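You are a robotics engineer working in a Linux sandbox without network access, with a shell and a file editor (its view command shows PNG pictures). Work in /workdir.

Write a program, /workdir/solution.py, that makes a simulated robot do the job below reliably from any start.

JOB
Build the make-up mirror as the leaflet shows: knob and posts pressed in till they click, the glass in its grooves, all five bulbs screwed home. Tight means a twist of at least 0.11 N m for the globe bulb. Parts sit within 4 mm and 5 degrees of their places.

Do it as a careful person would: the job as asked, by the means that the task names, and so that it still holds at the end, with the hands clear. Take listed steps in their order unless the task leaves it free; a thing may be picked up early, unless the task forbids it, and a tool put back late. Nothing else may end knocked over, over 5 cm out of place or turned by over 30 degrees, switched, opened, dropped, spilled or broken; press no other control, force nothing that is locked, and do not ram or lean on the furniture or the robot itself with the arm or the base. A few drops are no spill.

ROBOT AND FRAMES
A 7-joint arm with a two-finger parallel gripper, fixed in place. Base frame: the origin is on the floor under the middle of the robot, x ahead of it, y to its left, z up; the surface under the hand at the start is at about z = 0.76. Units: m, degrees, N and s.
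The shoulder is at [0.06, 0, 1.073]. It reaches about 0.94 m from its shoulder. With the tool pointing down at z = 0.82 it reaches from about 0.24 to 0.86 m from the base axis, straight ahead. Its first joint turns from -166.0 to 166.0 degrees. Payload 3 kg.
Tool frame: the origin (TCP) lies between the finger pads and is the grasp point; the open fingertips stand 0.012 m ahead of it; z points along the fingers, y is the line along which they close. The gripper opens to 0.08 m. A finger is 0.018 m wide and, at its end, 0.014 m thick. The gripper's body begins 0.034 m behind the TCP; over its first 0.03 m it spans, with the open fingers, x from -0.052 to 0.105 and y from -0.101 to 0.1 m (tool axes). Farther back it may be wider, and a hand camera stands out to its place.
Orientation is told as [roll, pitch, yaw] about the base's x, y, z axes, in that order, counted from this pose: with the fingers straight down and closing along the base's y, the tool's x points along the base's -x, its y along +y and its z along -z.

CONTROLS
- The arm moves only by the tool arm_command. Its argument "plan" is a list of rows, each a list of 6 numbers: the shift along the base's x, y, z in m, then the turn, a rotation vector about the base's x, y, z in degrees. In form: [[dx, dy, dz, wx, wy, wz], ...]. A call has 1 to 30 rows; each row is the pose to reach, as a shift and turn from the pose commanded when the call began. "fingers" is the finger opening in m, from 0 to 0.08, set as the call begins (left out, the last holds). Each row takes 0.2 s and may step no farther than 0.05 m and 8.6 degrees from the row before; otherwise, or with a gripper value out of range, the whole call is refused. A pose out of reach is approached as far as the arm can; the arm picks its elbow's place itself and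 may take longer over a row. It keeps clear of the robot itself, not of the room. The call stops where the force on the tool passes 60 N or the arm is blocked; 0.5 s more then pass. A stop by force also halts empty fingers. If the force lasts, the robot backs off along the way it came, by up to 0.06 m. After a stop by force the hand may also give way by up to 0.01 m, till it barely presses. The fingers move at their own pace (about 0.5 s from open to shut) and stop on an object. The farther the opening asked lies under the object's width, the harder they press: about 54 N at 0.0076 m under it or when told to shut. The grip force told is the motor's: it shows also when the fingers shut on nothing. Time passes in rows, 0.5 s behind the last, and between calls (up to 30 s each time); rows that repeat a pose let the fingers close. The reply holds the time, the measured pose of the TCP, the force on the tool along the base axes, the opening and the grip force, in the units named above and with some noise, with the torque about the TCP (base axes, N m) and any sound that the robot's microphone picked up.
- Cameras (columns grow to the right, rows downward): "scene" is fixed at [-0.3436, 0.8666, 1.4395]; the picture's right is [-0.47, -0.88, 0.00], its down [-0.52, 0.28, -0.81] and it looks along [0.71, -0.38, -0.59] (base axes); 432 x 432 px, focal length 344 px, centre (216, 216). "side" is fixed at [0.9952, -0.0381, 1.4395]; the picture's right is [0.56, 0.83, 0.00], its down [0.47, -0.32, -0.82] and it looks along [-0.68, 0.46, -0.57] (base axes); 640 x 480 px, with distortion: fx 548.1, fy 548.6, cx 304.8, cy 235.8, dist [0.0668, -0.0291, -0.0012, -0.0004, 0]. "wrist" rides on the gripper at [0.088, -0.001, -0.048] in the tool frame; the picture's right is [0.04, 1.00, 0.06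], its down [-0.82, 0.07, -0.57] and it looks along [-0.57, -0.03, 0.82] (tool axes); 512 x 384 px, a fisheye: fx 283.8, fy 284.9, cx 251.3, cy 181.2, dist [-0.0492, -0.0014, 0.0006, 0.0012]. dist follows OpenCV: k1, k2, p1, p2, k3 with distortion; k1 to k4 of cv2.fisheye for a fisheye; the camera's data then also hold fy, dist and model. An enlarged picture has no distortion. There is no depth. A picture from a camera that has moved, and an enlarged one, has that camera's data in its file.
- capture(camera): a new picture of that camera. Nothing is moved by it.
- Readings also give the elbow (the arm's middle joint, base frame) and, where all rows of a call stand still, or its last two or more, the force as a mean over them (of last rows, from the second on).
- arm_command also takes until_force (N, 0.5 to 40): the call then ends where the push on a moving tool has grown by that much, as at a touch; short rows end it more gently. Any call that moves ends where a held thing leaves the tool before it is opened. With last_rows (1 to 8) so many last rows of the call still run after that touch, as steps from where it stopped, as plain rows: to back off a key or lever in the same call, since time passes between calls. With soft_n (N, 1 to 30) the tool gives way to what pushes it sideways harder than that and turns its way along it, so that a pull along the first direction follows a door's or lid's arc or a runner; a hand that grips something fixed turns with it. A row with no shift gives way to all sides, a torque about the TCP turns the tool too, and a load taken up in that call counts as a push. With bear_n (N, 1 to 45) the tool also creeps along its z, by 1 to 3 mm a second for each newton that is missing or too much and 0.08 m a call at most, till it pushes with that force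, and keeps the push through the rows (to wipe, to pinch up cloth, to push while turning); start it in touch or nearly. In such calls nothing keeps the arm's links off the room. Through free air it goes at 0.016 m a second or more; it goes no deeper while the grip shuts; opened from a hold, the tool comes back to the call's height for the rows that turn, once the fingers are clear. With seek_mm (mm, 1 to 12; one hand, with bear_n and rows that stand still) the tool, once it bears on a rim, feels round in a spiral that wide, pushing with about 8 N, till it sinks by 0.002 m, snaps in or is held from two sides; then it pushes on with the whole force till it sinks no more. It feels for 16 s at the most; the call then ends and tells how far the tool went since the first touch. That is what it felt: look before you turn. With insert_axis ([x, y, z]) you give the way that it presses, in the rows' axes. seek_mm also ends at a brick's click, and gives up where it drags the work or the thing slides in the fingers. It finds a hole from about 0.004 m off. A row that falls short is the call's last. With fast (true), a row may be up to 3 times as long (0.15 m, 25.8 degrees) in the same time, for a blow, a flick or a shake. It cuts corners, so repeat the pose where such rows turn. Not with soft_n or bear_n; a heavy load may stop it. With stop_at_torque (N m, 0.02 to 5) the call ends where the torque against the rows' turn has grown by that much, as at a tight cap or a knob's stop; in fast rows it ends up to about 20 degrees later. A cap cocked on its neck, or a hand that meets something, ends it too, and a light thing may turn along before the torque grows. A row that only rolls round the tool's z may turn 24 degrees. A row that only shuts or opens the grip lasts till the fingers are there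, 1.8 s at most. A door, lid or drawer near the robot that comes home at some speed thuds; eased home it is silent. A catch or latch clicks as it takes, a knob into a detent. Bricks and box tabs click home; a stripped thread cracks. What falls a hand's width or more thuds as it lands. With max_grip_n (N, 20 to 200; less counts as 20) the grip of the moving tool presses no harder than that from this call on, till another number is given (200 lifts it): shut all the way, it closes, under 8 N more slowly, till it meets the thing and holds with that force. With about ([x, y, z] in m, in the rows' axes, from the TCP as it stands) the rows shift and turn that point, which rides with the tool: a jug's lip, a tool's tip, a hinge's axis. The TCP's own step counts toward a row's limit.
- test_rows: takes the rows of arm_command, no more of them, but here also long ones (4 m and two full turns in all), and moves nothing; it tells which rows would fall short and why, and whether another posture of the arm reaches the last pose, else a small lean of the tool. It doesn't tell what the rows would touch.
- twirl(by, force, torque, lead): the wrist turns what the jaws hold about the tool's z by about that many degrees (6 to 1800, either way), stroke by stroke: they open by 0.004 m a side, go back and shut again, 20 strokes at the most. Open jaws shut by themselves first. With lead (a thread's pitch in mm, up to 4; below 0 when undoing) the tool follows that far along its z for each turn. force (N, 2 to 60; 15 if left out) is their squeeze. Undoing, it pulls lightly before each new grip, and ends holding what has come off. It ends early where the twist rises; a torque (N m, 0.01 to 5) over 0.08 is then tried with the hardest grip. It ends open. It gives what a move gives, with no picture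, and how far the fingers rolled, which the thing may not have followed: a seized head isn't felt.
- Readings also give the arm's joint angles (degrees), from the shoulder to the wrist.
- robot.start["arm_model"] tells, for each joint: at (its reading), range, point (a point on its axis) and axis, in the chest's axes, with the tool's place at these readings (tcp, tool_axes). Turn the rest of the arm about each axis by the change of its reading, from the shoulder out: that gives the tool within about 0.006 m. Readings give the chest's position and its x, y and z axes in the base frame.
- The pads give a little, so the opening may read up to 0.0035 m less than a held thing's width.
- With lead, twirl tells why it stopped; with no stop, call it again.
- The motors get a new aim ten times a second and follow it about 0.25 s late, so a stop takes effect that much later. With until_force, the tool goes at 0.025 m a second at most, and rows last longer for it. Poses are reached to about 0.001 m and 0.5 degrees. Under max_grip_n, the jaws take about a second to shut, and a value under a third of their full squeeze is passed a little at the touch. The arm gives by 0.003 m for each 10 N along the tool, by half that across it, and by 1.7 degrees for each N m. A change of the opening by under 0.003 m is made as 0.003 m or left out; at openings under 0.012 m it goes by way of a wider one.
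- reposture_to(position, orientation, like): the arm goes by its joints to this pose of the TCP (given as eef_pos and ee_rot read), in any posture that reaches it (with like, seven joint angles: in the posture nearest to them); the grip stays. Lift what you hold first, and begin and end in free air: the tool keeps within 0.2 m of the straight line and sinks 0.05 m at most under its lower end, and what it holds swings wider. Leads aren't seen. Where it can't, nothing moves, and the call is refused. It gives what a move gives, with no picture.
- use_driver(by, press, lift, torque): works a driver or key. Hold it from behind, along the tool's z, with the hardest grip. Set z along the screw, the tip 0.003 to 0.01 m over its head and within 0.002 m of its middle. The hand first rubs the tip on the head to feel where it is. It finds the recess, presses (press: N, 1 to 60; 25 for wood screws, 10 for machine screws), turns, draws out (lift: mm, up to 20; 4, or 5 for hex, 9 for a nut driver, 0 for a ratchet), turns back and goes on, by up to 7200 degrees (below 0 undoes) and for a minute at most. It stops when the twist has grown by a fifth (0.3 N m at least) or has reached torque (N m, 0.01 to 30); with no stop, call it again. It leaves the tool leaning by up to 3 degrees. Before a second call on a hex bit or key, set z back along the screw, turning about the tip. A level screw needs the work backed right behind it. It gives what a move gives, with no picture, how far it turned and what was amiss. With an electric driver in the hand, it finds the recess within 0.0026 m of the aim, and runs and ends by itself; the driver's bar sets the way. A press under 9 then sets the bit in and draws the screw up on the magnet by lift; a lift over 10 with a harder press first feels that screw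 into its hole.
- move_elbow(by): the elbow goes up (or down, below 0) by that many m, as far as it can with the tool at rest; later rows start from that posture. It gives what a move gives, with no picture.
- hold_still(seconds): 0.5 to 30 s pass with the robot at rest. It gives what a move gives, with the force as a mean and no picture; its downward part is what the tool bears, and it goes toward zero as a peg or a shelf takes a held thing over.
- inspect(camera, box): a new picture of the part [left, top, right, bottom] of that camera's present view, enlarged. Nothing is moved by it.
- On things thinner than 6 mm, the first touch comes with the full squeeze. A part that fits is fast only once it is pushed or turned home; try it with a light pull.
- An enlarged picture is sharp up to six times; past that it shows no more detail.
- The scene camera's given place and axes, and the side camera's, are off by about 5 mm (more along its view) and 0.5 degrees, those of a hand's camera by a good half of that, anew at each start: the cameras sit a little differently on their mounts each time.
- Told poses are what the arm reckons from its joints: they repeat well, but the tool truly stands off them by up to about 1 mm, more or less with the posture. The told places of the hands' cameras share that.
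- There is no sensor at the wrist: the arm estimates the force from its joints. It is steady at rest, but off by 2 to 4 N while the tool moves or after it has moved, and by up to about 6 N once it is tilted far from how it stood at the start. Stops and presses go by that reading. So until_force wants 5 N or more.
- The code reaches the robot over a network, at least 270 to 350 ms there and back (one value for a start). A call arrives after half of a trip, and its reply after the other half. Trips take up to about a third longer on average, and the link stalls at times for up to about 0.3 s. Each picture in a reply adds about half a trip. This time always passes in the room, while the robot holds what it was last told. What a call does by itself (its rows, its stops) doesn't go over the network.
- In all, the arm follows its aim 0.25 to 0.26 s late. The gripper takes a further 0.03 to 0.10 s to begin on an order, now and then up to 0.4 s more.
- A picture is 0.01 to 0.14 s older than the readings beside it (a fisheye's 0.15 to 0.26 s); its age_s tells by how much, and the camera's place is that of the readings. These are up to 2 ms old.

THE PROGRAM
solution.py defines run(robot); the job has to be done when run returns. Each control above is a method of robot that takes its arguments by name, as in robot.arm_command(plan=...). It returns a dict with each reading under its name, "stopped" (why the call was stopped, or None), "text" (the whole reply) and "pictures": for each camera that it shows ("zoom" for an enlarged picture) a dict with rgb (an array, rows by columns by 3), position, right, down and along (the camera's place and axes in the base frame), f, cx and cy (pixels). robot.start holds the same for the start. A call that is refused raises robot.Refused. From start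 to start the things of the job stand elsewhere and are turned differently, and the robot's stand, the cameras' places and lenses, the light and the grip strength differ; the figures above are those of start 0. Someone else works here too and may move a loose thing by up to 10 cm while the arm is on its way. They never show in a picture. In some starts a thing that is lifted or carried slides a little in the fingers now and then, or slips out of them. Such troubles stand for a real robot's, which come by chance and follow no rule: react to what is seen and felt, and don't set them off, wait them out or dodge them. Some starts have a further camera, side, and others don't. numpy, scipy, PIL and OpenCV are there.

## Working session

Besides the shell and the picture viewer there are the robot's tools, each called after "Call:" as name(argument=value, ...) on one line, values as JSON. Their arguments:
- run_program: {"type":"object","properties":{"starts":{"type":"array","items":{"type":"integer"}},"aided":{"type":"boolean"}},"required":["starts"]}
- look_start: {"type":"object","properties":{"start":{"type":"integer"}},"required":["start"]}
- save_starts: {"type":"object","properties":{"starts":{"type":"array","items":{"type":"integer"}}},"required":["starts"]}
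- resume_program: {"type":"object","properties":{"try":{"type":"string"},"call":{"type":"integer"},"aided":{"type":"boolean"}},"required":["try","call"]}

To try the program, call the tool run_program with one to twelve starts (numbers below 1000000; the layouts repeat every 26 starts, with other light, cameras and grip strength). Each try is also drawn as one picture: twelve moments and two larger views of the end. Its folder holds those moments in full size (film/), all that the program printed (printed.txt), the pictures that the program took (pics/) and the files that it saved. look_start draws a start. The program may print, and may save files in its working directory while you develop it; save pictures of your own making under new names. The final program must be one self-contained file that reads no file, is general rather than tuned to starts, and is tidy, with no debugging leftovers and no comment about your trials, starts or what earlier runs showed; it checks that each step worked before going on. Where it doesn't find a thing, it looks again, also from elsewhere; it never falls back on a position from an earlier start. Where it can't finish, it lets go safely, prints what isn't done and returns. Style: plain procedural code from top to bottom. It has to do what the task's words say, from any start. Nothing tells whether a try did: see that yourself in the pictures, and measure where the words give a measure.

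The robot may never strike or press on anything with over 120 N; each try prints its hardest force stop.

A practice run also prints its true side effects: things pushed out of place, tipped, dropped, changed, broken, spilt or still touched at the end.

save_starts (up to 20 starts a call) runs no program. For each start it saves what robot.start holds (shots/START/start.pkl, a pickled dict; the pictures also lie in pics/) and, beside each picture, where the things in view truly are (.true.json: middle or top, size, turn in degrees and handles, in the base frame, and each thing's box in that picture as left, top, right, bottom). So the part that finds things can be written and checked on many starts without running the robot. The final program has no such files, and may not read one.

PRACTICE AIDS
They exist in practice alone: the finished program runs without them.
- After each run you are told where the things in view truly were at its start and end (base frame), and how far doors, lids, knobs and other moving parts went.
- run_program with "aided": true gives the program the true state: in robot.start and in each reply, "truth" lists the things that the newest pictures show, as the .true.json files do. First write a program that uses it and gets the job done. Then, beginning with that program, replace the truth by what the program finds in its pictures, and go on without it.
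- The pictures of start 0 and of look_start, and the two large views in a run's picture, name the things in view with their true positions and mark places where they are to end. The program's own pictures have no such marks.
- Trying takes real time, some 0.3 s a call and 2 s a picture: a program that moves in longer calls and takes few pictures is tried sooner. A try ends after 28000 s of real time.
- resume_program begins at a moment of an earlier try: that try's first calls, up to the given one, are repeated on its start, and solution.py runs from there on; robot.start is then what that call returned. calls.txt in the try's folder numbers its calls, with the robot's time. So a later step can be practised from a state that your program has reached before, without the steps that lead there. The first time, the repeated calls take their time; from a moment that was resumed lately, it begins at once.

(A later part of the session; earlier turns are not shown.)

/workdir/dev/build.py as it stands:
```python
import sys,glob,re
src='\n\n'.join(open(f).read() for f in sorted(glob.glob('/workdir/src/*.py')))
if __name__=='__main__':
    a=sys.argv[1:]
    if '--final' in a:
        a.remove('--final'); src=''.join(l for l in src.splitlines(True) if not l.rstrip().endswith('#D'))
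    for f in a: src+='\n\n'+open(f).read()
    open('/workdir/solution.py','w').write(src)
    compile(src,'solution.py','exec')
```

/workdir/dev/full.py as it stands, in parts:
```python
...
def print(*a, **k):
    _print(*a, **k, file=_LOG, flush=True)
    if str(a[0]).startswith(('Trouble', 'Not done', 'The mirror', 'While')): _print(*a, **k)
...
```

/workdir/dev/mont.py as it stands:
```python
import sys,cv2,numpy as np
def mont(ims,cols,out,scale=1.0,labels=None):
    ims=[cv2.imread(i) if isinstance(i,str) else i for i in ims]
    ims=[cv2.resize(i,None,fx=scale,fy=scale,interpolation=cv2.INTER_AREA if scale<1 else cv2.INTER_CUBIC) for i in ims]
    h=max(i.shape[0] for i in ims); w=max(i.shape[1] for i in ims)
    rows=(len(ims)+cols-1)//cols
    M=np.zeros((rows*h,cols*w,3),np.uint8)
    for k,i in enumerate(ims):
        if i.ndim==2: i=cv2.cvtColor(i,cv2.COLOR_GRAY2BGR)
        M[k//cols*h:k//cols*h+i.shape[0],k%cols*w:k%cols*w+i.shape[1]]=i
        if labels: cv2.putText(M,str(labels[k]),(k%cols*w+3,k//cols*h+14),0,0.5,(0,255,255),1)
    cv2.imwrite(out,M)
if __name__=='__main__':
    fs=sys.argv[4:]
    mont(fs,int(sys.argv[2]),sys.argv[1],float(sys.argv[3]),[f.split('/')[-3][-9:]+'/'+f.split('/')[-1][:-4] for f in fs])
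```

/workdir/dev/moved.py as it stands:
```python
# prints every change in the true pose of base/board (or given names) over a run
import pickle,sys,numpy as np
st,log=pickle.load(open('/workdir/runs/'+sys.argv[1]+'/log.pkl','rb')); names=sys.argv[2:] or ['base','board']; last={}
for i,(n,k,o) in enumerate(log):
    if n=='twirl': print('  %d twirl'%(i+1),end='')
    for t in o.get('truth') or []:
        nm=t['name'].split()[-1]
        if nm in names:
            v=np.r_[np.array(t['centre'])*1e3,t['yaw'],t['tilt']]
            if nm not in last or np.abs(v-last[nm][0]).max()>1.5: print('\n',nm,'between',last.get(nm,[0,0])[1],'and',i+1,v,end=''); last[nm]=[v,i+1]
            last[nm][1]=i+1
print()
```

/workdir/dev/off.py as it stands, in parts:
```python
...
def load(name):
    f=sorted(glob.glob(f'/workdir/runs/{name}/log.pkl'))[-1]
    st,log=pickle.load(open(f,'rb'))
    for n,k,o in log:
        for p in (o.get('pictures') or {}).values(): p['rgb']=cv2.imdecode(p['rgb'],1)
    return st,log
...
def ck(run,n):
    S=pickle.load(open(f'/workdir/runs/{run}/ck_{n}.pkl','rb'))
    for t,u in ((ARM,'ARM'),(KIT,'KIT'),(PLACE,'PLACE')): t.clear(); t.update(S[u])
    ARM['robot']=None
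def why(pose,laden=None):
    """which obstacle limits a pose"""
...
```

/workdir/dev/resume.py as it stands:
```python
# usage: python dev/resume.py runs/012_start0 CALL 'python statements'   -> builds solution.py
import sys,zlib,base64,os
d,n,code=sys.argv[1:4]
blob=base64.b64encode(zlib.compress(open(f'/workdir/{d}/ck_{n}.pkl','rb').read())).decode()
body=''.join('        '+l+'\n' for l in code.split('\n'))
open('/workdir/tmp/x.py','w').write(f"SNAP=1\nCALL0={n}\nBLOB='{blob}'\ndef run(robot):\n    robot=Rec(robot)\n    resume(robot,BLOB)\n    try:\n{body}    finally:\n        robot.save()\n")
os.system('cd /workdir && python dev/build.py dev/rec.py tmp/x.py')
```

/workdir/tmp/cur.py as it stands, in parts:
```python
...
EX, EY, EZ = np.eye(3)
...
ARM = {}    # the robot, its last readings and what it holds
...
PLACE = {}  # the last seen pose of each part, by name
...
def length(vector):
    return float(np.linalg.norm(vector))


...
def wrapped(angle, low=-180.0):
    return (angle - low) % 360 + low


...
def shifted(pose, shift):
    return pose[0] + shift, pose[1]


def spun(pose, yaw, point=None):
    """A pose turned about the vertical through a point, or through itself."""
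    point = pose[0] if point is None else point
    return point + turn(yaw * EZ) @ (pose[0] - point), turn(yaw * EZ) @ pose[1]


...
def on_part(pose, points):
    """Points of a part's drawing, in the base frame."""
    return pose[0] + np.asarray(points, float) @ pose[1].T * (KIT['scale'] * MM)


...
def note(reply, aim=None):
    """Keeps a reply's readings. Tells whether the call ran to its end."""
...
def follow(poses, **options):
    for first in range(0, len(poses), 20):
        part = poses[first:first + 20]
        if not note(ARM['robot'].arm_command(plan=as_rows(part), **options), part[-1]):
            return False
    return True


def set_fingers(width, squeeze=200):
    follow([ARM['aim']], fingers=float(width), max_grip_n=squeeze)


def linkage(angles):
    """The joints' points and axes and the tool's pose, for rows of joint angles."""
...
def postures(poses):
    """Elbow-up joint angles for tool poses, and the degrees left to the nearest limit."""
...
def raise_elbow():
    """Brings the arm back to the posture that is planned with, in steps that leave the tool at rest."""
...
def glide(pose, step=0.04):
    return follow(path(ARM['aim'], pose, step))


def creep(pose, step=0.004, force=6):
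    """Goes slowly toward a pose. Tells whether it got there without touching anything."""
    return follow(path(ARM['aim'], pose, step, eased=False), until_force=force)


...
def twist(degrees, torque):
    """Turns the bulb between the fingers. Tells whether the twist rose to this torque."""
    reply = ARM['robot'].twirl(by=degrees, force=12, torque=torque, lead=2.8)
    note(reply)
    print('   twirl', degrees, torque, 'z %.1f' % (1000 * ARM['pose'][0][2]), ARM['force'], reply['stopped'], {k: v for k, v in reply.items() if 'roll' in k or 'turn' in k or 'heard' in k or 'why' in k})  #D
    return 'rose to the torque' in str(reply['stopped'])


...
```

View /workdir/tmp/m.png

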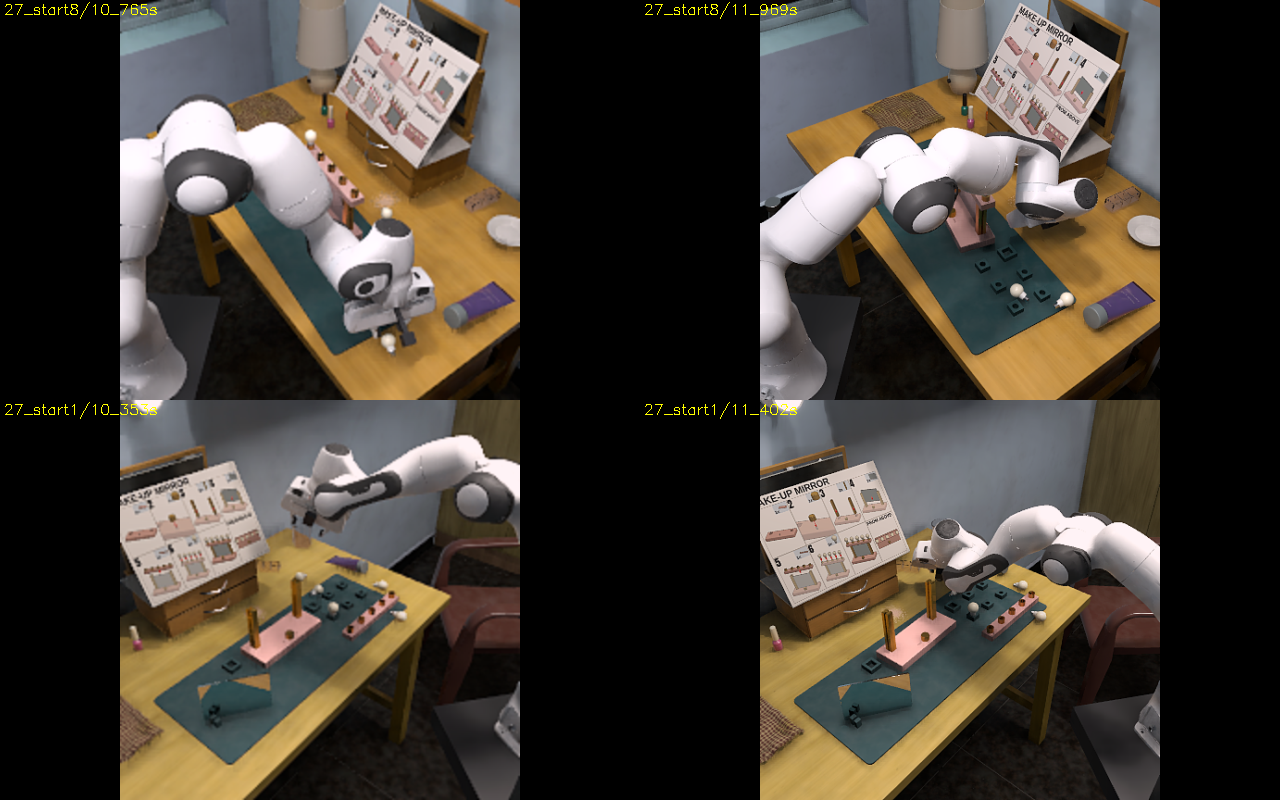

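```bash
cd /workdir && cat > tmp/t21.py <<'EOF'
exec(open('/workdir/dev/off.py').read())
stt,log=pickle.load(open('/workdir/runs/027_start1/log.pkl','rb'))
ck('027_start1',167)
print(ARM['model'])
for i in range(168,186):
    n,k,o=log[i]
    if 'joint angles' not in o: print(i+1,n,[(t['name'],t['centre']) for t in o.get('truth') or [] if 'base' in t['name']]); continue
    q=np.array([o['joint angles']]); J,S,tcp,tool=linkage(q)
    note(o)
    # link 5 frame: origin wrist centre, z along the forearm's axis, y along joint 6
    R=np.c_[np.cross(S[0,5],S[0,4]),S[0,5],S[0,4]]
    top=on_part(PLACE['post 1'],155*EZ)
    print(i+1,n,q[0],postures([ARM['pose']])[0][0].round(),o['ft_force'],'post top in link5',((top-J[0,5])@R*1000).round(), why(ARM['pose']))
print((J[0]-J[0,5])@R*1000)
EOF
python tmp/t21.py
```

```text
{'at': array([  0.32, -26.22,   0.43, 144.78,   0.22,  61.41,   0.6 ]), 'range': array([[-164.,  164.],
       [ -99.,   99.],
       [-164.,  164.],
       [   6.,  174.],
       [-164.,  164.],
       [ -33.,  179.],
       [-209.,  119.]]), 'point': array([[ 0.06,  0.  ,  0.  ],
       [ 0.06,  0.  ,  0.  ],
       [-0.08, -0.  ,  0.28],
       [-0.01,  0.  ,  0.32],
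       [ 0.37,  0.  ,  0.21],
       [ 0.37,  0.  ,  0.21],
       [ 0.46,  0.01,  0.1 ]]), 'axis': array([[ 0.  ,  0.  ,  1.  ],
       [-0.01,  1.  ,  0.  ],
       [-0.44, -0.  ,  0.9 ],
       [-0.01,  1.  , -0.  ],
       [ 0.88,  0.01, -0.48],
       [-0.01,  1.  ,  0.  ],
       [ 0.  ,  0.  , -1.  ]]), 'slides': array([0., 0., 0., 0., 0., 0., 0.]), 'tcp': array([0.46, 0.01, 0.  ]), 'tool_axes': array([[-1., -0., -0.],
       [-0.,  1.,  0.],
       [ 0.,  0., -1.]])}
169 arm_command [50.4 31.  -5.2 81.4  2.8 67.3  6.3] [46. 31. -0. 81. -0. 67.  8.] [0.7, -1.0, -1.8] post top in link5 [246.   1. 197.] ('room', 30.0, 'slack 47')
170 arm_command [  26.1   32.7   11.4   86.1   -6.1   40.3 -113.5] [  35.   32.    1.   86.    2.   40. -118.] [-0.5, -2.4, -1.2] post top in link5 [186. 137. 199.] ('room', 30.0, 'slack 52')
171 arm_command [  12.8   38.9   22.8   83.   -14.3   29.9 -166.4] [  29.   37.    3.   83.    7.   29. -179.] [1.5, -2.2, -1.7] post top in link5 [166. 197. 180.] ('room', 30.0, 'slack 30')
172 reposture_to [  18.8   37.5   15.    83.3   -5.6   29.2 -171.3] [  29.   37.    3.   83.    7.   29. -179.] [1.0, -2.5, -0.8] post top in link5 [179. 185. 174.] ('room', 30.0, 'slack 30')
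173 reposture_to [  26.1   36.7    5.9   83.3    4.2   29.2 -177. ] [  29.   37.    3.   83.    7.   29. -179.] [0.0, -2.5, -1.8] post top in link5 [194. 168. 166.] ('room', 30.0, 'slack 30')
174 arm_command [  26.1   49.2    6.3   84.3    4.5   15.7 -178.9] [  27.   49.    5.   84.    7.   16. -180.] [0.2, -2.5, 2.2] post top in link5 [ 52. 182. 106.] ('room', 30.0, 'slack 29')
175 inspect [('mirror base', [0.476, 0.571, 0.787])]
176 arm_command [  26.1   49.2    6.3   84.3    4.5   15.7 -178.8] [  27.   49.    5.   84.    7.   16. -180.] [0.3, -2.5, 2.0] post top in link5 [ 52. 182. 106.] ('room', 30.0, 'slack 29')
177 arm_command [  52.    67.7  -26.1   64.     4.5   27.5 -121.1] [  43.   65.  -13.   63.  -17.   28. -110.] [2.2, -2.2, -0.3] post top in link5 [-28. 117.  15.] ('post 1', 9.9, 'slack 29')
178 reposture_to [  47.4   65.9  -19.1   63.8   -7.    27.6 -115.5] [  43.   65.  -13.   63.  -17.   28. -111.] [1.4, -1.5, -0.4] post top in link5 [-37. 123.  21.] ('room', 10.0, 'slack 29')
179 reposture_to [  42.5   64.8  -11.8   63.6  -18.3   28.3 -109.9] [  43.   65.  -13.   64.  -17.   28. -110.] [1.4, -1.5, -1.2] post top in link5 [-49. 127.  27.] ('post 1', 10.5, 'slack 30')
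180 inspect [('mirror base', [0.469, 0.586, 0.787])]
181 arm_command [  41.6   68.3  -11.2   58.8  -17.8   29.5 -110.7] [  42.   68.  -12.   59.  -16.   29. -111.] [1.6, -2.2, 0.7] post top in link5 [-53. 125.  15.] ('post 1', 9.6, 'slack 25')
182 arm_command [  39.8   75.2  -10.3   49.1  -17.1   32.  -112.1] [  41.   75.  -12.   49.  -15.   32. -113.] [2.0, -2.0, 0.3] post top in link5 [-64. 125.  -6.] ('bulb 5', 3.2, 'slack 15')
183 arm_command [  39.9   75.2  -10.5   49.   -17.1   32.2 -111.6] [  41.   75.  -12.   49.  -15.   32. -113.] [1.9, -1.5, 0.9] post top in link5 [-63. 125.  -6.] ('bulb 5', -0.7, 'slack 15')
184 arm_command [  40.1   71.5  -10.2   52.3  -17.4   32.6 -112. ] [  41.   72.  -12.   52.  -15.   32. -113.] [2.4, -2.4, -0.7] post top in link5 [-45. 134.   7.] ('bulb 5', 4.2, 'slack 18')
185 arm_command [  40.2   69.1  -10.    54.2  -17.6   33.  -112.2] [  41.   69.  -11.   54.  -16.   33. -113.] [0.7, -0.9, -1.9] post top in link5 [-32. 140.  16.] ('room', 12.2, 'slack 20')
186 hold_still [  40.2   69.2  -10.    54.2  -17.6   33.  -112.2] [  41.   69.  -11.   54.  -16.   33. -113.] [0.6, -1.2, -1.9] post top in link5 [-33. 139.  15.] ('room', 12.2, 'slack 20')
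[[ 277.     87.91 -635.69]
 [ 277.     87.91 -635.69]
 [  32.7    10.37 -450.86]
 [  78.69   25.04 -383.98]
 [  -0.      0.     -0.  ]
 [   0.      0.      0.  ]
 [ -15.47    0.08  137.68]]
```

```bash
cd /workdir && for s in 9 10; do echo "--- $s"; grep -n -B22 -A6 -m1 "shut on nothing" runs/027_start$s/dev.txt | cut -c1-230; done
```

```text
--- 9
112-   seat: rail (-0.3 0.5 0.4 | 0.0 -0.0 0.0) 0.94
113-   offset bulb 5 (0.2 -0.2 1.5 | -0.2 0.7 -0.0) 0.95 truth-est [ 0.  -0.8 -1.1] tilt 0/1
114-== bulb 5 in socket: call 404, t 959, real 1522
115-   twirl 1080 0.06 z 982.9 [ 0.7 -1.6 -1. ] the twist at the wrist rose to the torque asked for {'fingers rolled': 873.0}
116-   twirl 30 0.14 z 983.2 [ 0.2 -1.6 -0.8] the twist at the wrist rose to the torque asked for {'fingers rolled': 2.0}
117-   rail (-1.4 -1.2 0.4 | 0.0 0.0 -5.2) 0.88
118-   offset bulb 5 (0.1 -0.2 1.0 | 0.6 0.2 0.0) 0.87 truth-est [-0.3 -0.2 -1.9] tilt 0/1
119-== bulb 5 fast: call 411, t 1050, real 1635
120-   grasp bulb 3 8.9 (405.4 92.5 16.6 | -1.3 9.9 -82.6)
121-   locate bulb 3 (405.0 91.7 11.6 | 68.6 22.0 -71.6) change (-0.7 0.5 1.1 | -0.4 1.3 0.3) 0.86
122-   grasp bulb 3 8.6 (405.5 91.8 14.6 | -1.4 9.9 -82.2)
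123-   locate bulb 3 (404.9 91.8 12.1 | 68.3 21.7 -71.3) change (-0.5 -0.1 0.0 | 0.1 -0.4 0.4) 0.83
124-   gripped 32.2 of 33.2 off [-0.28  0.02 -0.17] [-0.6 -1.3 -1.9]
125-== bulb 3 held: call 429, t 1100, real 1675
126-   seat: rail (0.1 0.0 0.3 | -0.0 -0.0 0.1) 0.93
127-   in hand bulb 3 (-0.3 -0.3 1.3 | 0.5 0.7 2.3) 0.90 truth-est [ 0.4  0.8 -1.1] tilt 1/1
128-   rail (0.9 -0.5 0.4 | -0.0 -0.0 -0.0) 0.84
129-   felt (0, 0) (-0.4 0.1 1.1 | -0.2 -0.0 0.2) [ 5.3 -1.9  1.3]
130-   seat: rail (-1.0 1.0 0.2 | -0.0 -0.0 -0.2) 0.93
131-   offset bulb 3 (0.2 -0.2 1.3 | -0.0 0.8 -0.0) 0.95 truth-est [-0.4 -0.9 -1. ] tilt 0/1
132-== bulb 3 in socket: call 454, t 1142, real 1720
133-   twirl 1080 0.06 z 982.7 [ 0.8 -0.5 -1. ] None {'fingers rolled': 910.0}
134:   twirl 540 0.06 z 979.8 [-1.4  0.  -0.7] the grip shut on nothing {'fingers rolled': 0.0}
135-   twirl 360 0.06 z 979.8 [-1.3  0.1 -0.8] the jaws are shut, and hold nothing {'fingers rolled': 0.0}
136-   rail (1.3 -1.7 0.2 | -0.0 0.0 1.4) 0.42
137-Trouble: the bulb did not get tight
138-== TROUBLE: call 461, t 1236, real 1825
139-   seat: rail (0.8 -1.8 0.1 | -0.0 -0.0 1.4) 0.59
140-   offset bulb 3 (-0.2 0.3 -0.1 | -11.1 7.1 -0.0) 0.06 truth-est [ 14.5 -21.4  -6.8] tilt 0/13
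--- 10
151-   seat: rail (0.4 1.0 0.2 | 0.0 -0.0 -0.1) 0.91
152-   offset bulb 2 (0.5 -0.1 1.8 | -0.0 0.6 -0.0) 0.92 truth-est [-1.1  0.2 -1.1] tilt 0/1
153-== bulb 2 in socket: call 490, t 1297, real 2016
154-   twirl 1080 0.06 z 968.9 [-0.2  0.6  1.2] None {'fingers rolled': 900.0}
155-   twirl 540 0.06 z 968.4 [ 1.1 -0.2  1.4] the twist at the wrist rose to the torque asked for {'fingers rolled': 42.0}
156-   twirl 30 0.14 z 968.3 [0.9 0.  1.3] the twist at the wrist rose to the torque asked for {'fingers rolled': 2.0}
157-   rail (-0.2 4.9 -0.1 | 0.0 -0.0 -5.1) 0.73
158-   offset bulb 2 (0.4 0.0 0.5 | -0.0 0.7 -0.0) 0.83 truth-est [-0.8 -0.2 -1. ] tilt 0/1
159-== bulb 2 fast: call 498, t 1403, real 2138
160-   grasp bulb 3 8.7 (392.2 -78.5 16.0 | 3.3 9.4 -109.3)
161-   locate bulb 3 (391.7 -78.8 11.5 | 80.5 -26.1 -106.5) change (-1.5 0.7 0.6 | -1.3 1.0 0.3) 0.89
162-   grasp bulb 3 8.5 (391.7 -78.8 17.6 | 0.0 -0.0 -108.0)
163-   locate bulb 3 (391.7 -78.9 11.4 | 79.9 -26.5 -106.4) change (0.1 0.1 0.1 | 0.4 -0.4 0.4) 0.88
164-   gripped 32.2 of 32.9 off [0.13 0.11 0.19] [1.7 0.4 3.5]
165-== bulb 3 held: call 510, t 1432, real 2161
166-   seat: rail (0.0 0.6 0.1 | -0.0 -0.0 -0.2) 0.86
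167-   in hand bulb 3 (-0.1 -0.1 0.0 | -0.6 0.2 3.8) 0.84 truth-est [-0.6  0.5 -0.3] tilt 0/1
168-   rail (1.1 -1.1 -0.1 | -0.0 0.0 0.3) 0.38
169-   felt (0, 0) (0.4 0.0 1.6 | -0.1 -0.1 0.1) [ 1.1 -2.1  2.8]
170-   seat: rail (-0.3 -0.5 0.0 | 0.0 -0.0 0.1) 0.97
171-   offset bulb 3 (0.5 -0.1 1.7 | -0.3 1.0 -0.0) 0.93 truth-est [-0.   0.3 -1. ] tilt 0/1
172-== bulb 3 in socket: call 534, t 1472, real 2201
173:   twirl 1080 0.06 z 971.1 [1.6 0.8 2.8] the grip shut on nothing {'fingers rolled': 275.0}
174-   twirl 540 0.06 z 971.1 [1.6 0.8 2.7] the jaws are shut, and hold nothing {'fingers rolled': 0.0}
175-   twirl 360 0.06 z 971.1 [1.6 0.8 2.8] the jaws are shut, and hold nothing {'fingers rolled': 0.0}
176-   rail (0.1 0.0 -0.0 | 0.0 -0.0 -0.1) 0.11
177-Trouble: the bulb did not get tight
178-== TROUBLE: call 541, t 1518, real 2252
179-   seat: rail (-7.5 2.4 0.0 | -0.0 -0.0 0.9) 0.09
```

```bash
cd /workdir && for s in 9 10; do echo "--- $s"; ls runs/027_start$s/f*jpg | tail -22 | tr '\n' ' ' | sed 's/runs.027_start[0-9]*.//g'; python dev/moved.py 027_start$s rail | tail -5; done; sed -n 141,165p runs/027_start9/dev.txt | cut -c1-200; sed -n 180,200p runs/027_start10/dev.txt | cut -c1-200
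```

```text
--- 9
f059_bulb3_86.jpg f060_bulb3_78.jpg f061_rail_92.jpg f062_bulb3_89.jpg f063_rail_84.jpg f064_rail_93.jpg f065_bulb3_94.jpg f066_rail_41.jpg f067_rail_59.jpg f068_bulb3_05.jpg f069_bulb4_17.jpg f070_bulb4_14.jpg f071_bulb3_88.jpg f072_bulb3_88.jpg f073_rail_55.jpg f074_bulb3_47.jpg f075_bulb3_49.jpg f076_rail_85.jpg f077_rail_33.jpg f078_bulb3_46.jpg f079_bulb3_46.jpg f080_bulb3_12.jpg  rail between 405 and 406 [407. 612. 935. 121.   0.]  455 twirl  456 twirl
 rail between 455 and 456 [420. 590. 935. 122.   0.]  457 twirl
 rail between 643 and 644 [420. 593. 934. 123.   1.]
 rail between 647 and 648 [422. 601. 934. 124.   1.]
 rail between 659 and 660 [422. 605. 934. 125.   1.]
--- 10
f066_bulb2_90.jpg f067_bulb2_87.jpg f068_rail_87.jpg f069_bulb2_89.jpg f070_rail_85.jpg f071_rail_91.jpg f072_bulb2_91.jpg f073_rail_73.jpg f074_bulb2_82.jpg f075_bulb3_88.jpg f076_bulb3_88.jpg f077_rail_85.jpg f078_bulb3_84.jpg f079_rail_37.jpg f080_rail_96.jpg f081_bulb3_92.jpg f082_rail_10.jpg f083_rail_09.jpg f084_rail_85.jpg f085_bulb3_38.jpg f086_rail_93.jpg f087_bulb3_26.jpg  rail between 353 and 354 [373. 499. 922. -47.   0.]  398 twirl  399 twirl  400 twirl
 rail between 399 and 400 [369. 495. 922. -53.   0.]  443 twirl  444 twirl  445 twirl
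 rail between 444 and 445 [368. 495. 922. -61.   0.]  491 twirl  492 twirl  493 twirl
 rail between 492 and 493 [373. 497. 922. -66.   0.]  535 twirl
 rail between 534 and 535 [372. 472. 924. -69.  17.]  536 twirl  537 twirl
Trouble: the bulb is not to be seen in its seat
== TROUBLE: call 474, t 1253, real 1839
   mirror (23.3 0.8 0.0 | -0.0 0.0 0.1) 0.54
b0.73 b0.41 /0.40 == survey: call 520, t 1320, real 1906
   grasp bulb 4 14.1 (416.5 143.9 24.9 | 24.0 36.9 -10.8)
   locate bulb 4 (411.2 144.9 20.6 | 73.9 68.2 -47.2) change (-0.2 -2.1 -0.4 | 3.9 5.4 -1.0) 0.19
Trouble: the bulb is not where it was
== TROUBLE: call 527, t 1357, real 1933
   mirror (-0.0 0.1 0.0 | -0.0 0.0 -0.1) 0.53
b0.73 b0.39 /0.39 == survey: call 573, t 1423, real 2001
   grasp bulb 4 4.6 (435.1 149.8 27.7 | 4.0 39.8 -5.8)
   locate bulb 4 (432.2 158.0 29.7 | -5.1 83.7 2.2) change (-2.2 7.8 -3.5 | -9.3 -2.1 -0.6) 0.16
Trouble: the bulb is not where it was
== TROUBLE: call 580, t 1458, real 2025
   mirror (0.2 -0.1 0.0 | -0.0 0.0 -0.0) 0.53
b0.74 b0.38 /0.36 == survey: call 625, t 1522, real 2092
   grasp bulb 3 18.4 (268.5 48.7 22.6 | -7.5 11.9 167.7)
   locate bulb 3 (267.5 47.6 17.9 | -57.3 -41.2 122.3) change (-1.2 -0.1 0.0 | 0.9 2.5 -0.2) 0.89
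   grasp bulb 3 16.3 (268.3 48.3 23.9 | -7.2 7.0 135.7)
   locate bulb 3 (267.6 47.7 18.0 | -57.6 -43.0 122.7) change (-0.1 -0.1 0.1 | -1.0 1.2 -0.3) 0.90
   gripped 31.3 of 33.3 off [-0.99  0.92  1.61] [-3.4 -2.5  5.7]
== bulb 3 held: call 637, t 1573, real 2134
   seat: rail (1.8 -0.2 0.2 | -0.0 -0.0 0.1) 0.56
   in hand bulb 3 (-5.5 -1.3 -10.3 | 1.3 7.1 5.0) 0.51 truth-est [ 3.  -4.1  0.8] tilt 35/6
   rail (-1.3 0.7 0.3 | -0.0 -0.0 0.2) 0.86
Trouble: the mirror is not where it was
== TROUBLE: call 551, t 1530, real 2262
   mirror (19.9 -6.6 0.0 | -0.0 0.0 -3.2) 0.47
== survey: call 598, t 1602, real 2326
   seat: rail (2.2 -3.8 -0.1 | -0.0 0.0 0.1) 0.85
   offset bulb 3 (-0.3 -3.2 -1.8 | -6.3 1.0 -0.0) 0.38 truth-est [-8.1 -3.7  0.4] tilt 17/6
Trouble: the fingers met something beside the bulb
== TROUBLE: call 609, t 1630, real 2347
   seat: rail (-8.3 1.6 0.0 | 0.0 -0.0 -0.0) 0.93
   offset bulb 3 (0.8 3.2 -1.8 | -16.1 9.0 0.1) 0.26 truth-est [-11.7 -13.9  -0.1] tilt 18/18
Trouble: the bulb is not to be seen in its seat
== TROUBLE: call 620, t 1643, real 2362
   mirror (6.0 2.2 0.0 | -0.0 0.0 -0.0) 0.47
b0.40 /0.38 == survey: call 668, t 1715, real 2429
Trouble: there is no room to grip the bulb
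== TROUBLE: call 668, t 1715, real 2431
Trouble: there is no room to grip the bulb
== TROUBLE: call 670, t 1734, real 2442
Not done: bulb 3
== end: call 675, t 1750, real 2451
```

```bash
cd /workdir && python - <<'EOF'
import cv2,numpy as np
f=['027_start9/f065_bulb3_94','027_start9/f066_rail_41','027_start10/f081_bulb3_92','027_start10/f082_rail_10']
I=[cv2.imread('runs/%s.jpg'%x) for x in f]
cv2.imwrite('tmp/m.png',np.vstack([np.hstack(I[:2]),np.hstack(I[2:])]))
import pickle
for r,a,b in (('027_start9',450,460),('027_start10',530,540)):
    st,log=pickle.load(open(f'runs/{r}/log.pkl','rb'))
    for i in range(a,b):
        n,k,o=log[i]
        print(i+1,n,{x:o[x] for x in o if x in('time_s','eef_pos','ee_rot','ft_force','width','joint angles','fingers rolled','heard')}, [(t['name'][-5:],t['centre'],t['yaw'],t['tilt']) for t in o.get('truth') or [] if t['name'][-4:] in('rail','base')])
EOF
```

```text
451 arm_command {'time_s': 1137.5, 'eef_pos': [0.4366, 0.5652, 1.0276], 'ee_rot': [0.0, -0.1, 135.1], 'ft_force': [-0.4, -0.9, -1.3], 'width': 0.0431, 'joint angles': [47.8, 25.4, 10.2, 90.2, -4.7, 64.8, -76.0]} [(' base', [0.39, 0.601, 0.788], -59.0, 0), (' rail', [0.407, 0.612, 0.935], 121.0, 0)]
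452 reposture_to {'time_s': 1138.7, 'eef_pos': [0.4367, 0.5647, 1.0274], 'ee_rot': [0.0, -0.2, 134.9], 'ft_force': [0.4, -1.3, -1.3], 'width': 0.0431, 'joint angles': [54.2, 25.1, 2.4, 90.3, -1.0, 64.6, -78.1]} [(' base', [0.39, 0.601, 0.788], -59.0, 0), (' rail', [0.407, 0.612, 0.935], 121.0, 0)]
453 inspect {} [(' base', [0.39, 0.601, 0.788], -59.0, 0), (' rail', [0.407, 0.612, 0.935], 121.0, 0)]
454 arm_command {'time_s': 1142.2, 'eef_pos': [0.4363, 0.5649, 0.9879], 'ee_rot': [0.1, -0.1, 135.0], 'ft_force': [0.3, -1.3, 0.4], 'width': 0.0431, 'joint angles': [53.9, 27.1, 2.8, 93.1, -1.3, 59.9, -77.9]} [(' base', [0.39, 0.601, 0.788], -59.0, 0), (' rail', [0.407, 0.612, 0.935], 121.0, 0)]
455 twirl {'time_s': 1207.7, 'eef_pos': [0.4355, 0.5633, 0.9827], 'ee_rot': [0.1, 0.6, -55.6], 'ft_force': [0.8, -0.5, -1.0], 'width': 0.0503, 'joint angles': [55.9, 26.9, 0.3, 94.3, 0.4, 58.5, 111.6], 'fingers rolled': 910.0} [(' base', [0.39, 0.601, 0.788], -59.0, 0), (' rail', [0.407, 0.612, 0.935], 121.0, 0)]
456 twirl {'time_s': 1229.6, 'eef_pos': [0.4353, 0.5642, 0.9798], 'ee_rot': [0.2, -0.4, 124.1], 'ft_force': [-1.4, 0.0, -0.7], 'width': 0.0, 'joint angles': [32.4, 30.4, 28.6, 93.5, -15.7, 60.2, -58.5], 'fingers rolled': 0.0} [(' base', [0.402, 0.58, 0.788], -57.0, 0), (' rail', [0.42, 0.59, 0.935], 122.0, 0)]
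457 twirl {'time_s': 1232.0, 'eef_pos': [0.4353, 0.5642, 0.9798], 'ee_rot': [0.2, -0.4, 124.1], 'ft_force': [-1.3, 0.1, -0.8], 'width': 0.0, 'joint angles': [32.4, 30.4, 28.6, 93.5, -15.7, 60.2, -58.5], 'fingers rolled': 0.0} [(' base', [0.402, 0.58, 0.788], -57.0, 0), (' rail', [0.42, 0.59, 0.935], 122.0, 0)]
458 arm_command {'time_s': 1233.2, 'eef_pos': [0.4353, 0.5641, 0.9798], 'ee_rot': [0.2, -0.4, 124.1], 'ft_force': [-0.8, -0.7, -1.1], 'width': 0.043, 'joint angles': [32.4, 30.4, 28.6, 93.5, -15.7, 60.2, -58.5]} [(' base', [0.402, 0.58, 0.788], -57.0, 0), (' rail', [0.42, 0.59, 0.935], 122.0, 0)]
459 arm_command {'time_s': 1235.5, 'eef_pos': [0.4356, 0.5635, 1.0505], 'ee_rot': [0.2, -0.4, 124.1], 'ft_force': [0.8, -0.7, -1.6], 'width': 0.043, 'joint angles': [31.9, 26.7, 29.9, 88.5, -13.5, 68.5, -60.0]} [(' base', [0.402, 0.58, 0.788], -57.0, 0), (' rail', [0.42, 0.59, 0.935], 122.0, 0)]
460 inspect {} [(' base', [0.402, 0.58, 0.788], -57.0, 0), (' rail', [0.42, 0.59, 0.935], 122.0, 0)]
531 arm_command {'time_s': 1466.6, 'eef_pos': [0.419, 0.3961, 1.0136], 'ee_rot': [0.0, -0.2, 135.0], 'ft_force': [0.4, 0.0, 3.3], 'width': 0.0431, 'joint angles': [35.8, 1.5, 12.0, 125.7, -0.1, 52.8, -87.1]} [(' base', [0.355, 0.489, 0.776], -66.0, 0), (' rail', [0.373, 0.497, 0.922], -66.0, 0)]
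532 reposture_to {'time_s': 1468.0, 'eef_pos': [0.4191, 0.396, 1.0144], 'ee_rot': [-0.1, -0.2, 135.0], 'ft_force': [0.5, -0.2, 3.7], 'width': 0.0431, 'joint angles': [35.8, 1.4, 12.0, 125.7, -0.1, 52.8, -87.1]} [(' base', [0.355, 0.489, 0.776], -66.0, 0), (' rail', [0.373, 0.497, 0.922], -66.0, 0)]
533 inspect {} [(' base', [0.355, 0.489, 0.776], -66.0, 0), (' rail', [0.373, 0.497, 0.922], -66.0, 0)]
534 arm_command {'time_s': 1471.8, 'eef_pos': [0.4192, 0.396, 0.9762], 'ee_rot': [0.0, -0.2, 135.0], 'ft_force': [-0.1, -0.6, 3.2], 'width': 0.0431, 'joint angles': [35.8, 4.7, 12.1, 127.9, -1.0, 47.5, -86.5]} [(' base', [0.355, 0.489, 0.776], -66.0, 0), (' rail', [0.373, 0.497, 0.922], -66.0, 0)]
535 twirl {'time_s': 1510.0, 'eef_pos': [0.4192, 0.3918, 0.9711], 'ee_rot': [-0.5, 0.0, 97.1], 'ft_force': [1.6, 0.8, 2.8], 'width': 0.0, 'joint angles': [32.1, 4.6, 15.5, 129.0, -2.2, 46.3, -48.0], 'fingers rolled': 275.0} [(' base', [0.357, 0.467, 0.776], -69.0, 0), (' rail', [0.372, 0.472, 0.924], -69.0, 17)]
536 twirl {'time_s': 1512.4, 'eef_pos': [0.4192, 0.3918, 0.9711], 'ee_rot': [-0.5, 0.0, 97.1], 'ft_force': [1.6, 0.8, 2.7], 'width': 0.0, 'joint angles': [32.1, 4.6, 15.5, 129.0, -2.2, 46.3, -48.0], 'fingers rolled': 0.0} [(' base', [0.357, 0.467, 0.776], -69.0, 0), (' rail', [0.372, 0.472, 0.924], -69.0, 17)]
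537 twirl {'time_s': 1514.8, 'eef_pos': [0.4192, 0.3918, 0.9711], 'ee_rot': [-0.5, 0.0, 97.1], 'ft_force': [1.6, 0.8, 2.8], 'width': 0.0, 'joint angles': [32.1, 4.6, 15.5, 129.0, -2.2, 46.3, -48.0], 'fingers rolled': 0.0} [(' base', [0.357, 0.467, 0.776], -69.0, 0), (' rail', [0.372, 0.472, 0.924], -69.0, 17)]
538 arm_command {'time_s': 1516.0, 'eef_pos': [0.4192, 0.3918, 0.9711], 'ee_rot': [-0.5, 0.0, 97.1], 'ft_force': [1.5, 0.8, 2.8], 'width': 0.043, 'joint angles': [32.1, 4.6, 15.5, 129.0, -2.2, 46.3, -48.0]} [(' base', [0.357, 0.467, 0.776], -69.0, 0), (' rail', [0.372, 0.472, 0.924], -69.0, 17)]
539 arm_command {'time_s': 1518.2, 'eef_pos': [0.4187, 0.3916, 1.0418], 'ee_rot': [-0.5, 0.0, 97.1], 'ft_force': [1.5, -0.6, 0.1], 'width': 0.043, 'joint angles': [31.7, -1.3, 15.8, 124.6, 0.0, 56.3, -49.6]} [(' base', [0.357, 0.467, 0.776], -69.0, 0), (' rail', [0.372, 0.472, 0.924], -69.0, 17)]
540 inspect {} [(' base', [0.357, 0.467, 0.776], -69.0, 0), (' rail', [0.372, 0.472, 0.924], -69.0, 17)]
```

View /workdir/tmp/m.png

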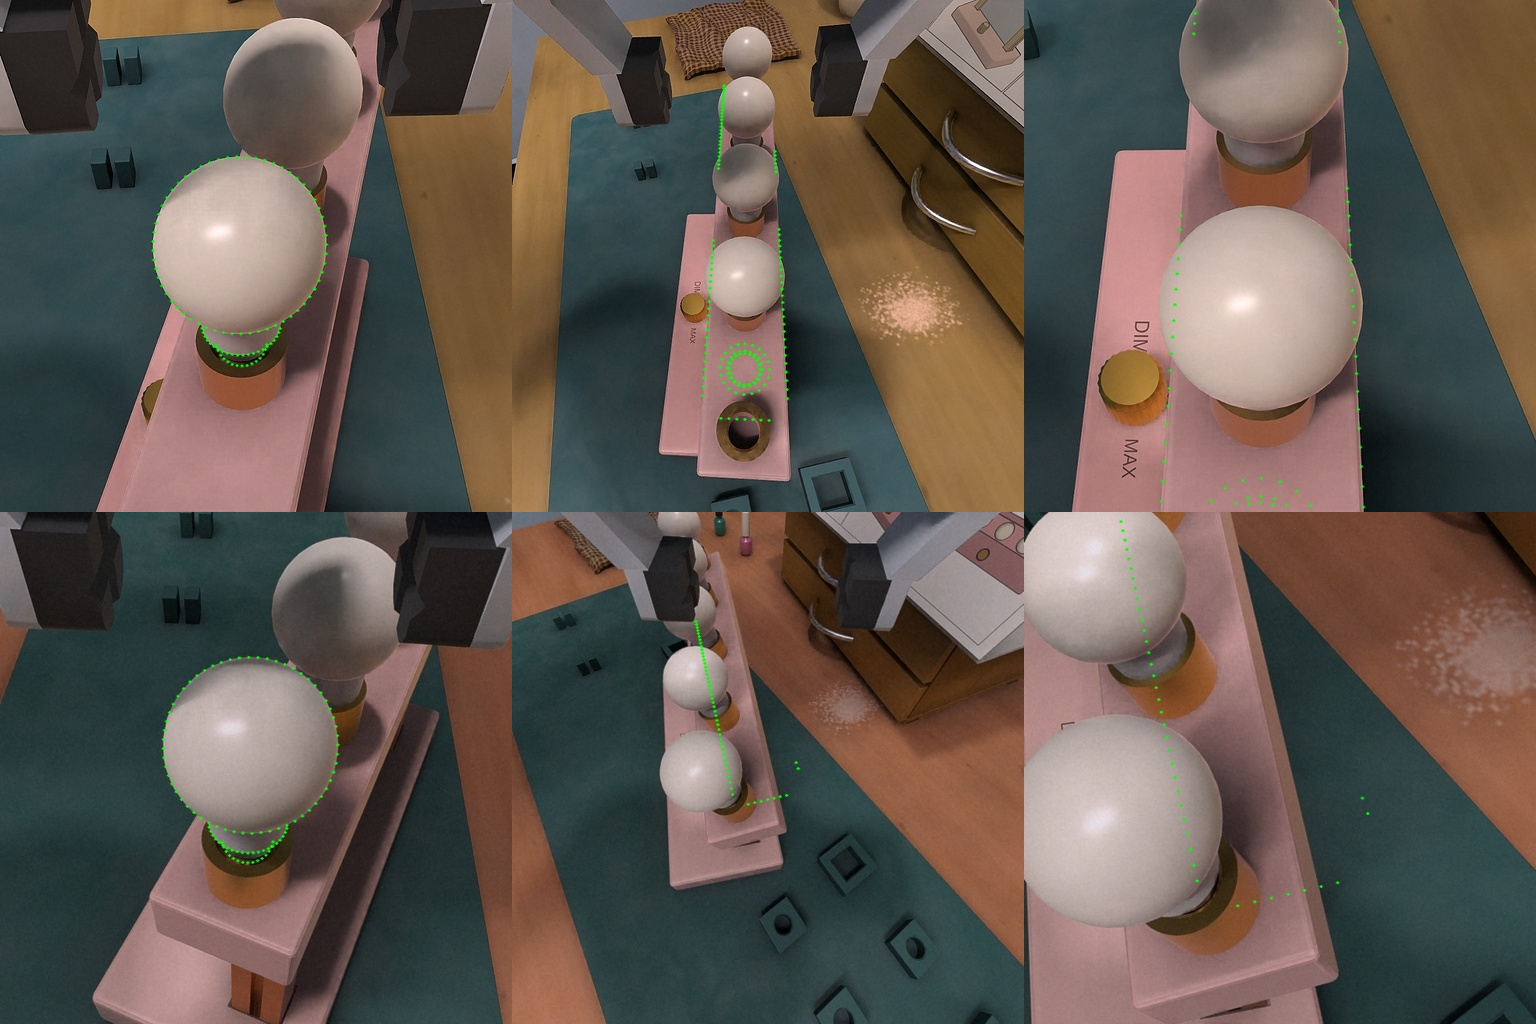

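```bash
cd /workdir && cat dev/twirls.py; python dev/twirls.py 027_start7 027_start18 027_start10 027_start6 2>&1 | cut -c1-220; grep -n "in socket" runs/027_start{9,10,6}/dev.txt
```

```text
# per twirl: rolled, true change of rail yaw, bulb yaw relative to the rail (0/180 = hard stop), bulb height over rail
import pickle,sys,numpy as np
for run in sys.argv[1:]:
    st,log=pickle.load(open('/workdir/runs/'+run+'/log.pkl','rb')); print(run,end=''); last=None
    for i,(n,k,o) in enumerate(log):
        T=o.get('truth') or []; r=[t for t in T if t['name'].endswith('rail')]
        if n=='twirl' and r:
            b=min((t for t in T if t['name'].endswith('bulb')),key=lambda t:np.linalg.norm(np.subtract(t['centre'],o['eef_pos'])))
            if log[i-1][0]!='twirl': print('\n  %d'%(i+1),end=' ')
            print('| %.2f%s rolled %d spin %d rel %d z %d tilt %d'%(k['torque'],'T' if 'rose' in str(o['stopped']) else '-',o['fingers rolled'],(r[0]['yaw']-last+180)%360-180,(b['yaw']-r[0]['yaw']+180)%360-180,round(1e3*(b['centre'][2]-r[0]['centre'][2])),b['tilt']),end=' ')
        if r: last=r[0]['yaw']
    print()
027_start7
  331 | 0.06- rolled 930 spin 0 rel -44 z 34 tilt 0 | 0.06T rolled 43 spin 0 rel -100 z 34 tilt 0 | 0.14T rolled 12 spin 0 rel -111 z 34 tilt 0 
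  378 | 0.06- rolled 920 spin 0 rel -152 z 34 tilt 0 | 0.06T rolled 65 spin 0 rel 142 z 34 tilt 0 | 0.14T rolled 12 spin -1 rel 129 z 34 tilt 0 
  425 | 0.06- rolled 930 spin 0 rel 6 z 34 tilt 0 | 0.06T rolled 42 spin 1 rel -57 z 34 tilt 0 | 0.14T rolled 12 spin -2 rel -63 z 34 tilt 0 
  474 | 0.06- rolled 920 spin 0 rel -121 z 34 tilt 0 | 0.06T rolled 64 spin 0 rel 172 z 34 tilt 0 | 0.14T rolled 11 spin 0 rel 161 z 34 tilt 0 
  524 | 0.06- rolled 910 spin 0 rel 6 z 34 tilt 0 | 0.06T rolled 71 spin 0 rel -71 z 34 tilt 0 | 0.14T rolled 2 spin 0 rel -83 z 34 tilt 0 
027_start18
  346 | 0.06T rolled 744 spin 0 rel 84 z 34 tilt 0 | 0.14T rolled 2 spin 0 rel 72 z 34 tilt 0 
  395 | 0.06T rolled 754 spin 0 rel 114 z 34 tilt 0 | 0.14T rolled 2 spin 0 rel 101 z 34 tilt 0 
  444 | 0.06T rolled 754 spin 0 rel 173 z 34 tilt 0 | 0.14T rolled 2 spin 0 rel 163 z 34 tilt 0 
  489 | 0.06T rolled 755 spin 0 rel 29 z 34 tilt 0 | 0.14T rolled 2 spin 0 rel 16 z 34 tilt 0 
  533 | 0.06T rolled 729 spin 0 rel 163 z 34 tilt 0 | 0.14T rolled 18 spin 0 rel 150 z 34 tilt 0 
027_start10
  352 | 0.06- rolled 771 spin 0 rel -68 z 33 tilt 0 | 0.06T rolled 184 spin 0 rel 107 z 32 tilt 0 | 0.14T rolled 2 spin -2 rel 93 z 32 tilt 0 
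  398 | 0.06- rolled 910 spin 0 rel 135 z 32 tilt 0 | 0.06T rolled 42 spin 0 rel 82 z 32 tilt 0 | 0.14T rolled 2 spin -6 rel 76 z 32 tilt 0 
  443 | 0.06- rolled 920 spin 0 rel -150 z 32 tilt 0 | 0.06T rolled 42 spin 1 rel 158 z 32 tilt 0 | 0.14T rolled 12 spin -9 rel 149 z 32 tilt 0 
  491 | 0.06- rolled 900 spin 0 rel -151 z 32 tilt 0 | 0.06T rolled 42 spin 1 rel 149 z 32 tilt 0 | 0.14T rolled 2 spin -6 rel 140 z 32 tilt 0 
  535 | 0.06- rolled 275 spin -3 rel 145 z 35 tilt 17 | 0.06- rolled 0 spin 0 rel 145 z 35 tilt 17 | 0.06- rolled 0 spin 0 rel 145 z 35 tilt 17 
027_start6
  318 | 0.06- rolled 930 spin -1 rel 106 z 34 tilt 0 | 0.06T rolled 89 spin 1 rel -12 z 33 tilt 0 | 0.14T rolled 12 spin -10 rel -19 z 33 tilt 0 
  363 | 0.06- rolled 920 spin 0 rel -157 z 34 tilt 0 | 0.06T rolled 121 spin 0 rel 80 z 33 tilt 0 | 0.14T rolled 12 spin -7 rel 69 z 33 tilt 0 
  409 | 0.06- rolled 900 spin 0 rel 41 z 34 tilt 0 | 0.06T rolled 136 spin 1 rel -104 z 33 tilt 0 | 0.14T rolled 12 spin -11 rel -111 z 33 tilt 0 
  456 | 0.06- rolled 900 spin 0 rel -80 z 34 tilt 0 | 0.06T rolled 136 spin 0 rel 139 z 33 tilt 0 | 0.14T rolled 12 spin -7 rel 125 z 33 tilt 0 
  576 | 0.06- rolled 890 spin -1 rel -80 z 34 tilt 0 | 0.06T rolled 137 spin 0 rel 128 z 33 tilt 0 | 0.14T rolled 12 spin -7 rel 116 z 33 tilt 0 
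runs/027_start9/dev.txt:78:== bulb 1 in socket: call 307, t 606, real 1164
runs/027_start9/dev.txt:96:== bulb 2 in socket: call 358, t 797, real 1349
runs/027_start9/dev.txt:114:== bulb 5 in socket: call 404, t 959, real 1522
runs/027_start9/dev.txt:132:== bulb 3 in socket: call 454, t 1142, real 1720
runs/027_start10/dev.txt:96:== bulb 4 in socket: call 351, t 723, real 1394
runs/027_start10/dev.txt:115:== bulb 1 in socket: call 397, t 922, real 1609
runs/027_start10/dev.txt:134:== bulb 5 in socket: call 442, t 1102, real 1811
runs/027_start10/dev.txt:153:== bulb 2 in socket: call 490, t 1297, real 2016
runs/027_start10/dev.txt:172:== bulb 3 in socket: call 534, t 1472, real 2201
runs/027_start6/dev.txt:86:== bulb 1 in socket: call 317, t 610, real 1228
runs/027_start6/dev.txt:105:== bulb 3 in socket: call 362, t 785, real 1415
runs/027_start6/dev.txt:124:== bulb 5 in socket: call 408, t 964, real 1618
runs/027_start6/dev.txt:143:== bulb 4 in socket: call 455, t 1145, real 1819
runs/027_start6/dev.txt:178:== bulb 2 in socket: call 575, t 1463, real 2155
```

```bash
cd /workdir
cat > tmp/e1.txt <<'EOF'
def tr_():
    T=robot.log[-1][2].get('truth') or []
    r=[t for t in T if t['name'].endswith('rail')][0]; b=min((t for t in T if t['name'].endswith('bulb')),key=lambda t:length(t['centre']-ARM['pose'][0]))
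    return r['yaw'],wrapped(b['yaw']-r['yaw'])
twist(540,0.06); print(tr_(),ARM['joints'][6]); twist(350,0.06); print(tr_(),ARM['joints'][6])
glide(shifted(ARM['aim'],0.03*EZ),0.01); glide(spun(ARM['aim'],ARM['joints'][6]+100)); raise_elbow(); creep(shifted(ARM['aim'],-0.03*EZ))
set_fingers(0,40); y0=tr_()[0]
for k in range(45):
    follow([spun(ARM['aim'],-3)]*4)
    print(k,'%.1f'%robot.log[-1][2]['ee_rot'][2],robot.log[-1][2]['ft_torque'],ARM['force'],tr_())
    if abs(tr_()[0]-y0)>3: break
print(robot.log[-1][2]['text'][:600])
for k in range(3): print(robot.hold_still(seconds=1)['ft_torque'])
set_fingers(0.043)
for k in range(3): print(robot.hold_still(seconds=1)['ft_torque'])
EOF
python dev/resume.py runs/027_start10 351 "$(cat tmp/e1.txt)"
```

```text
(no output)
```

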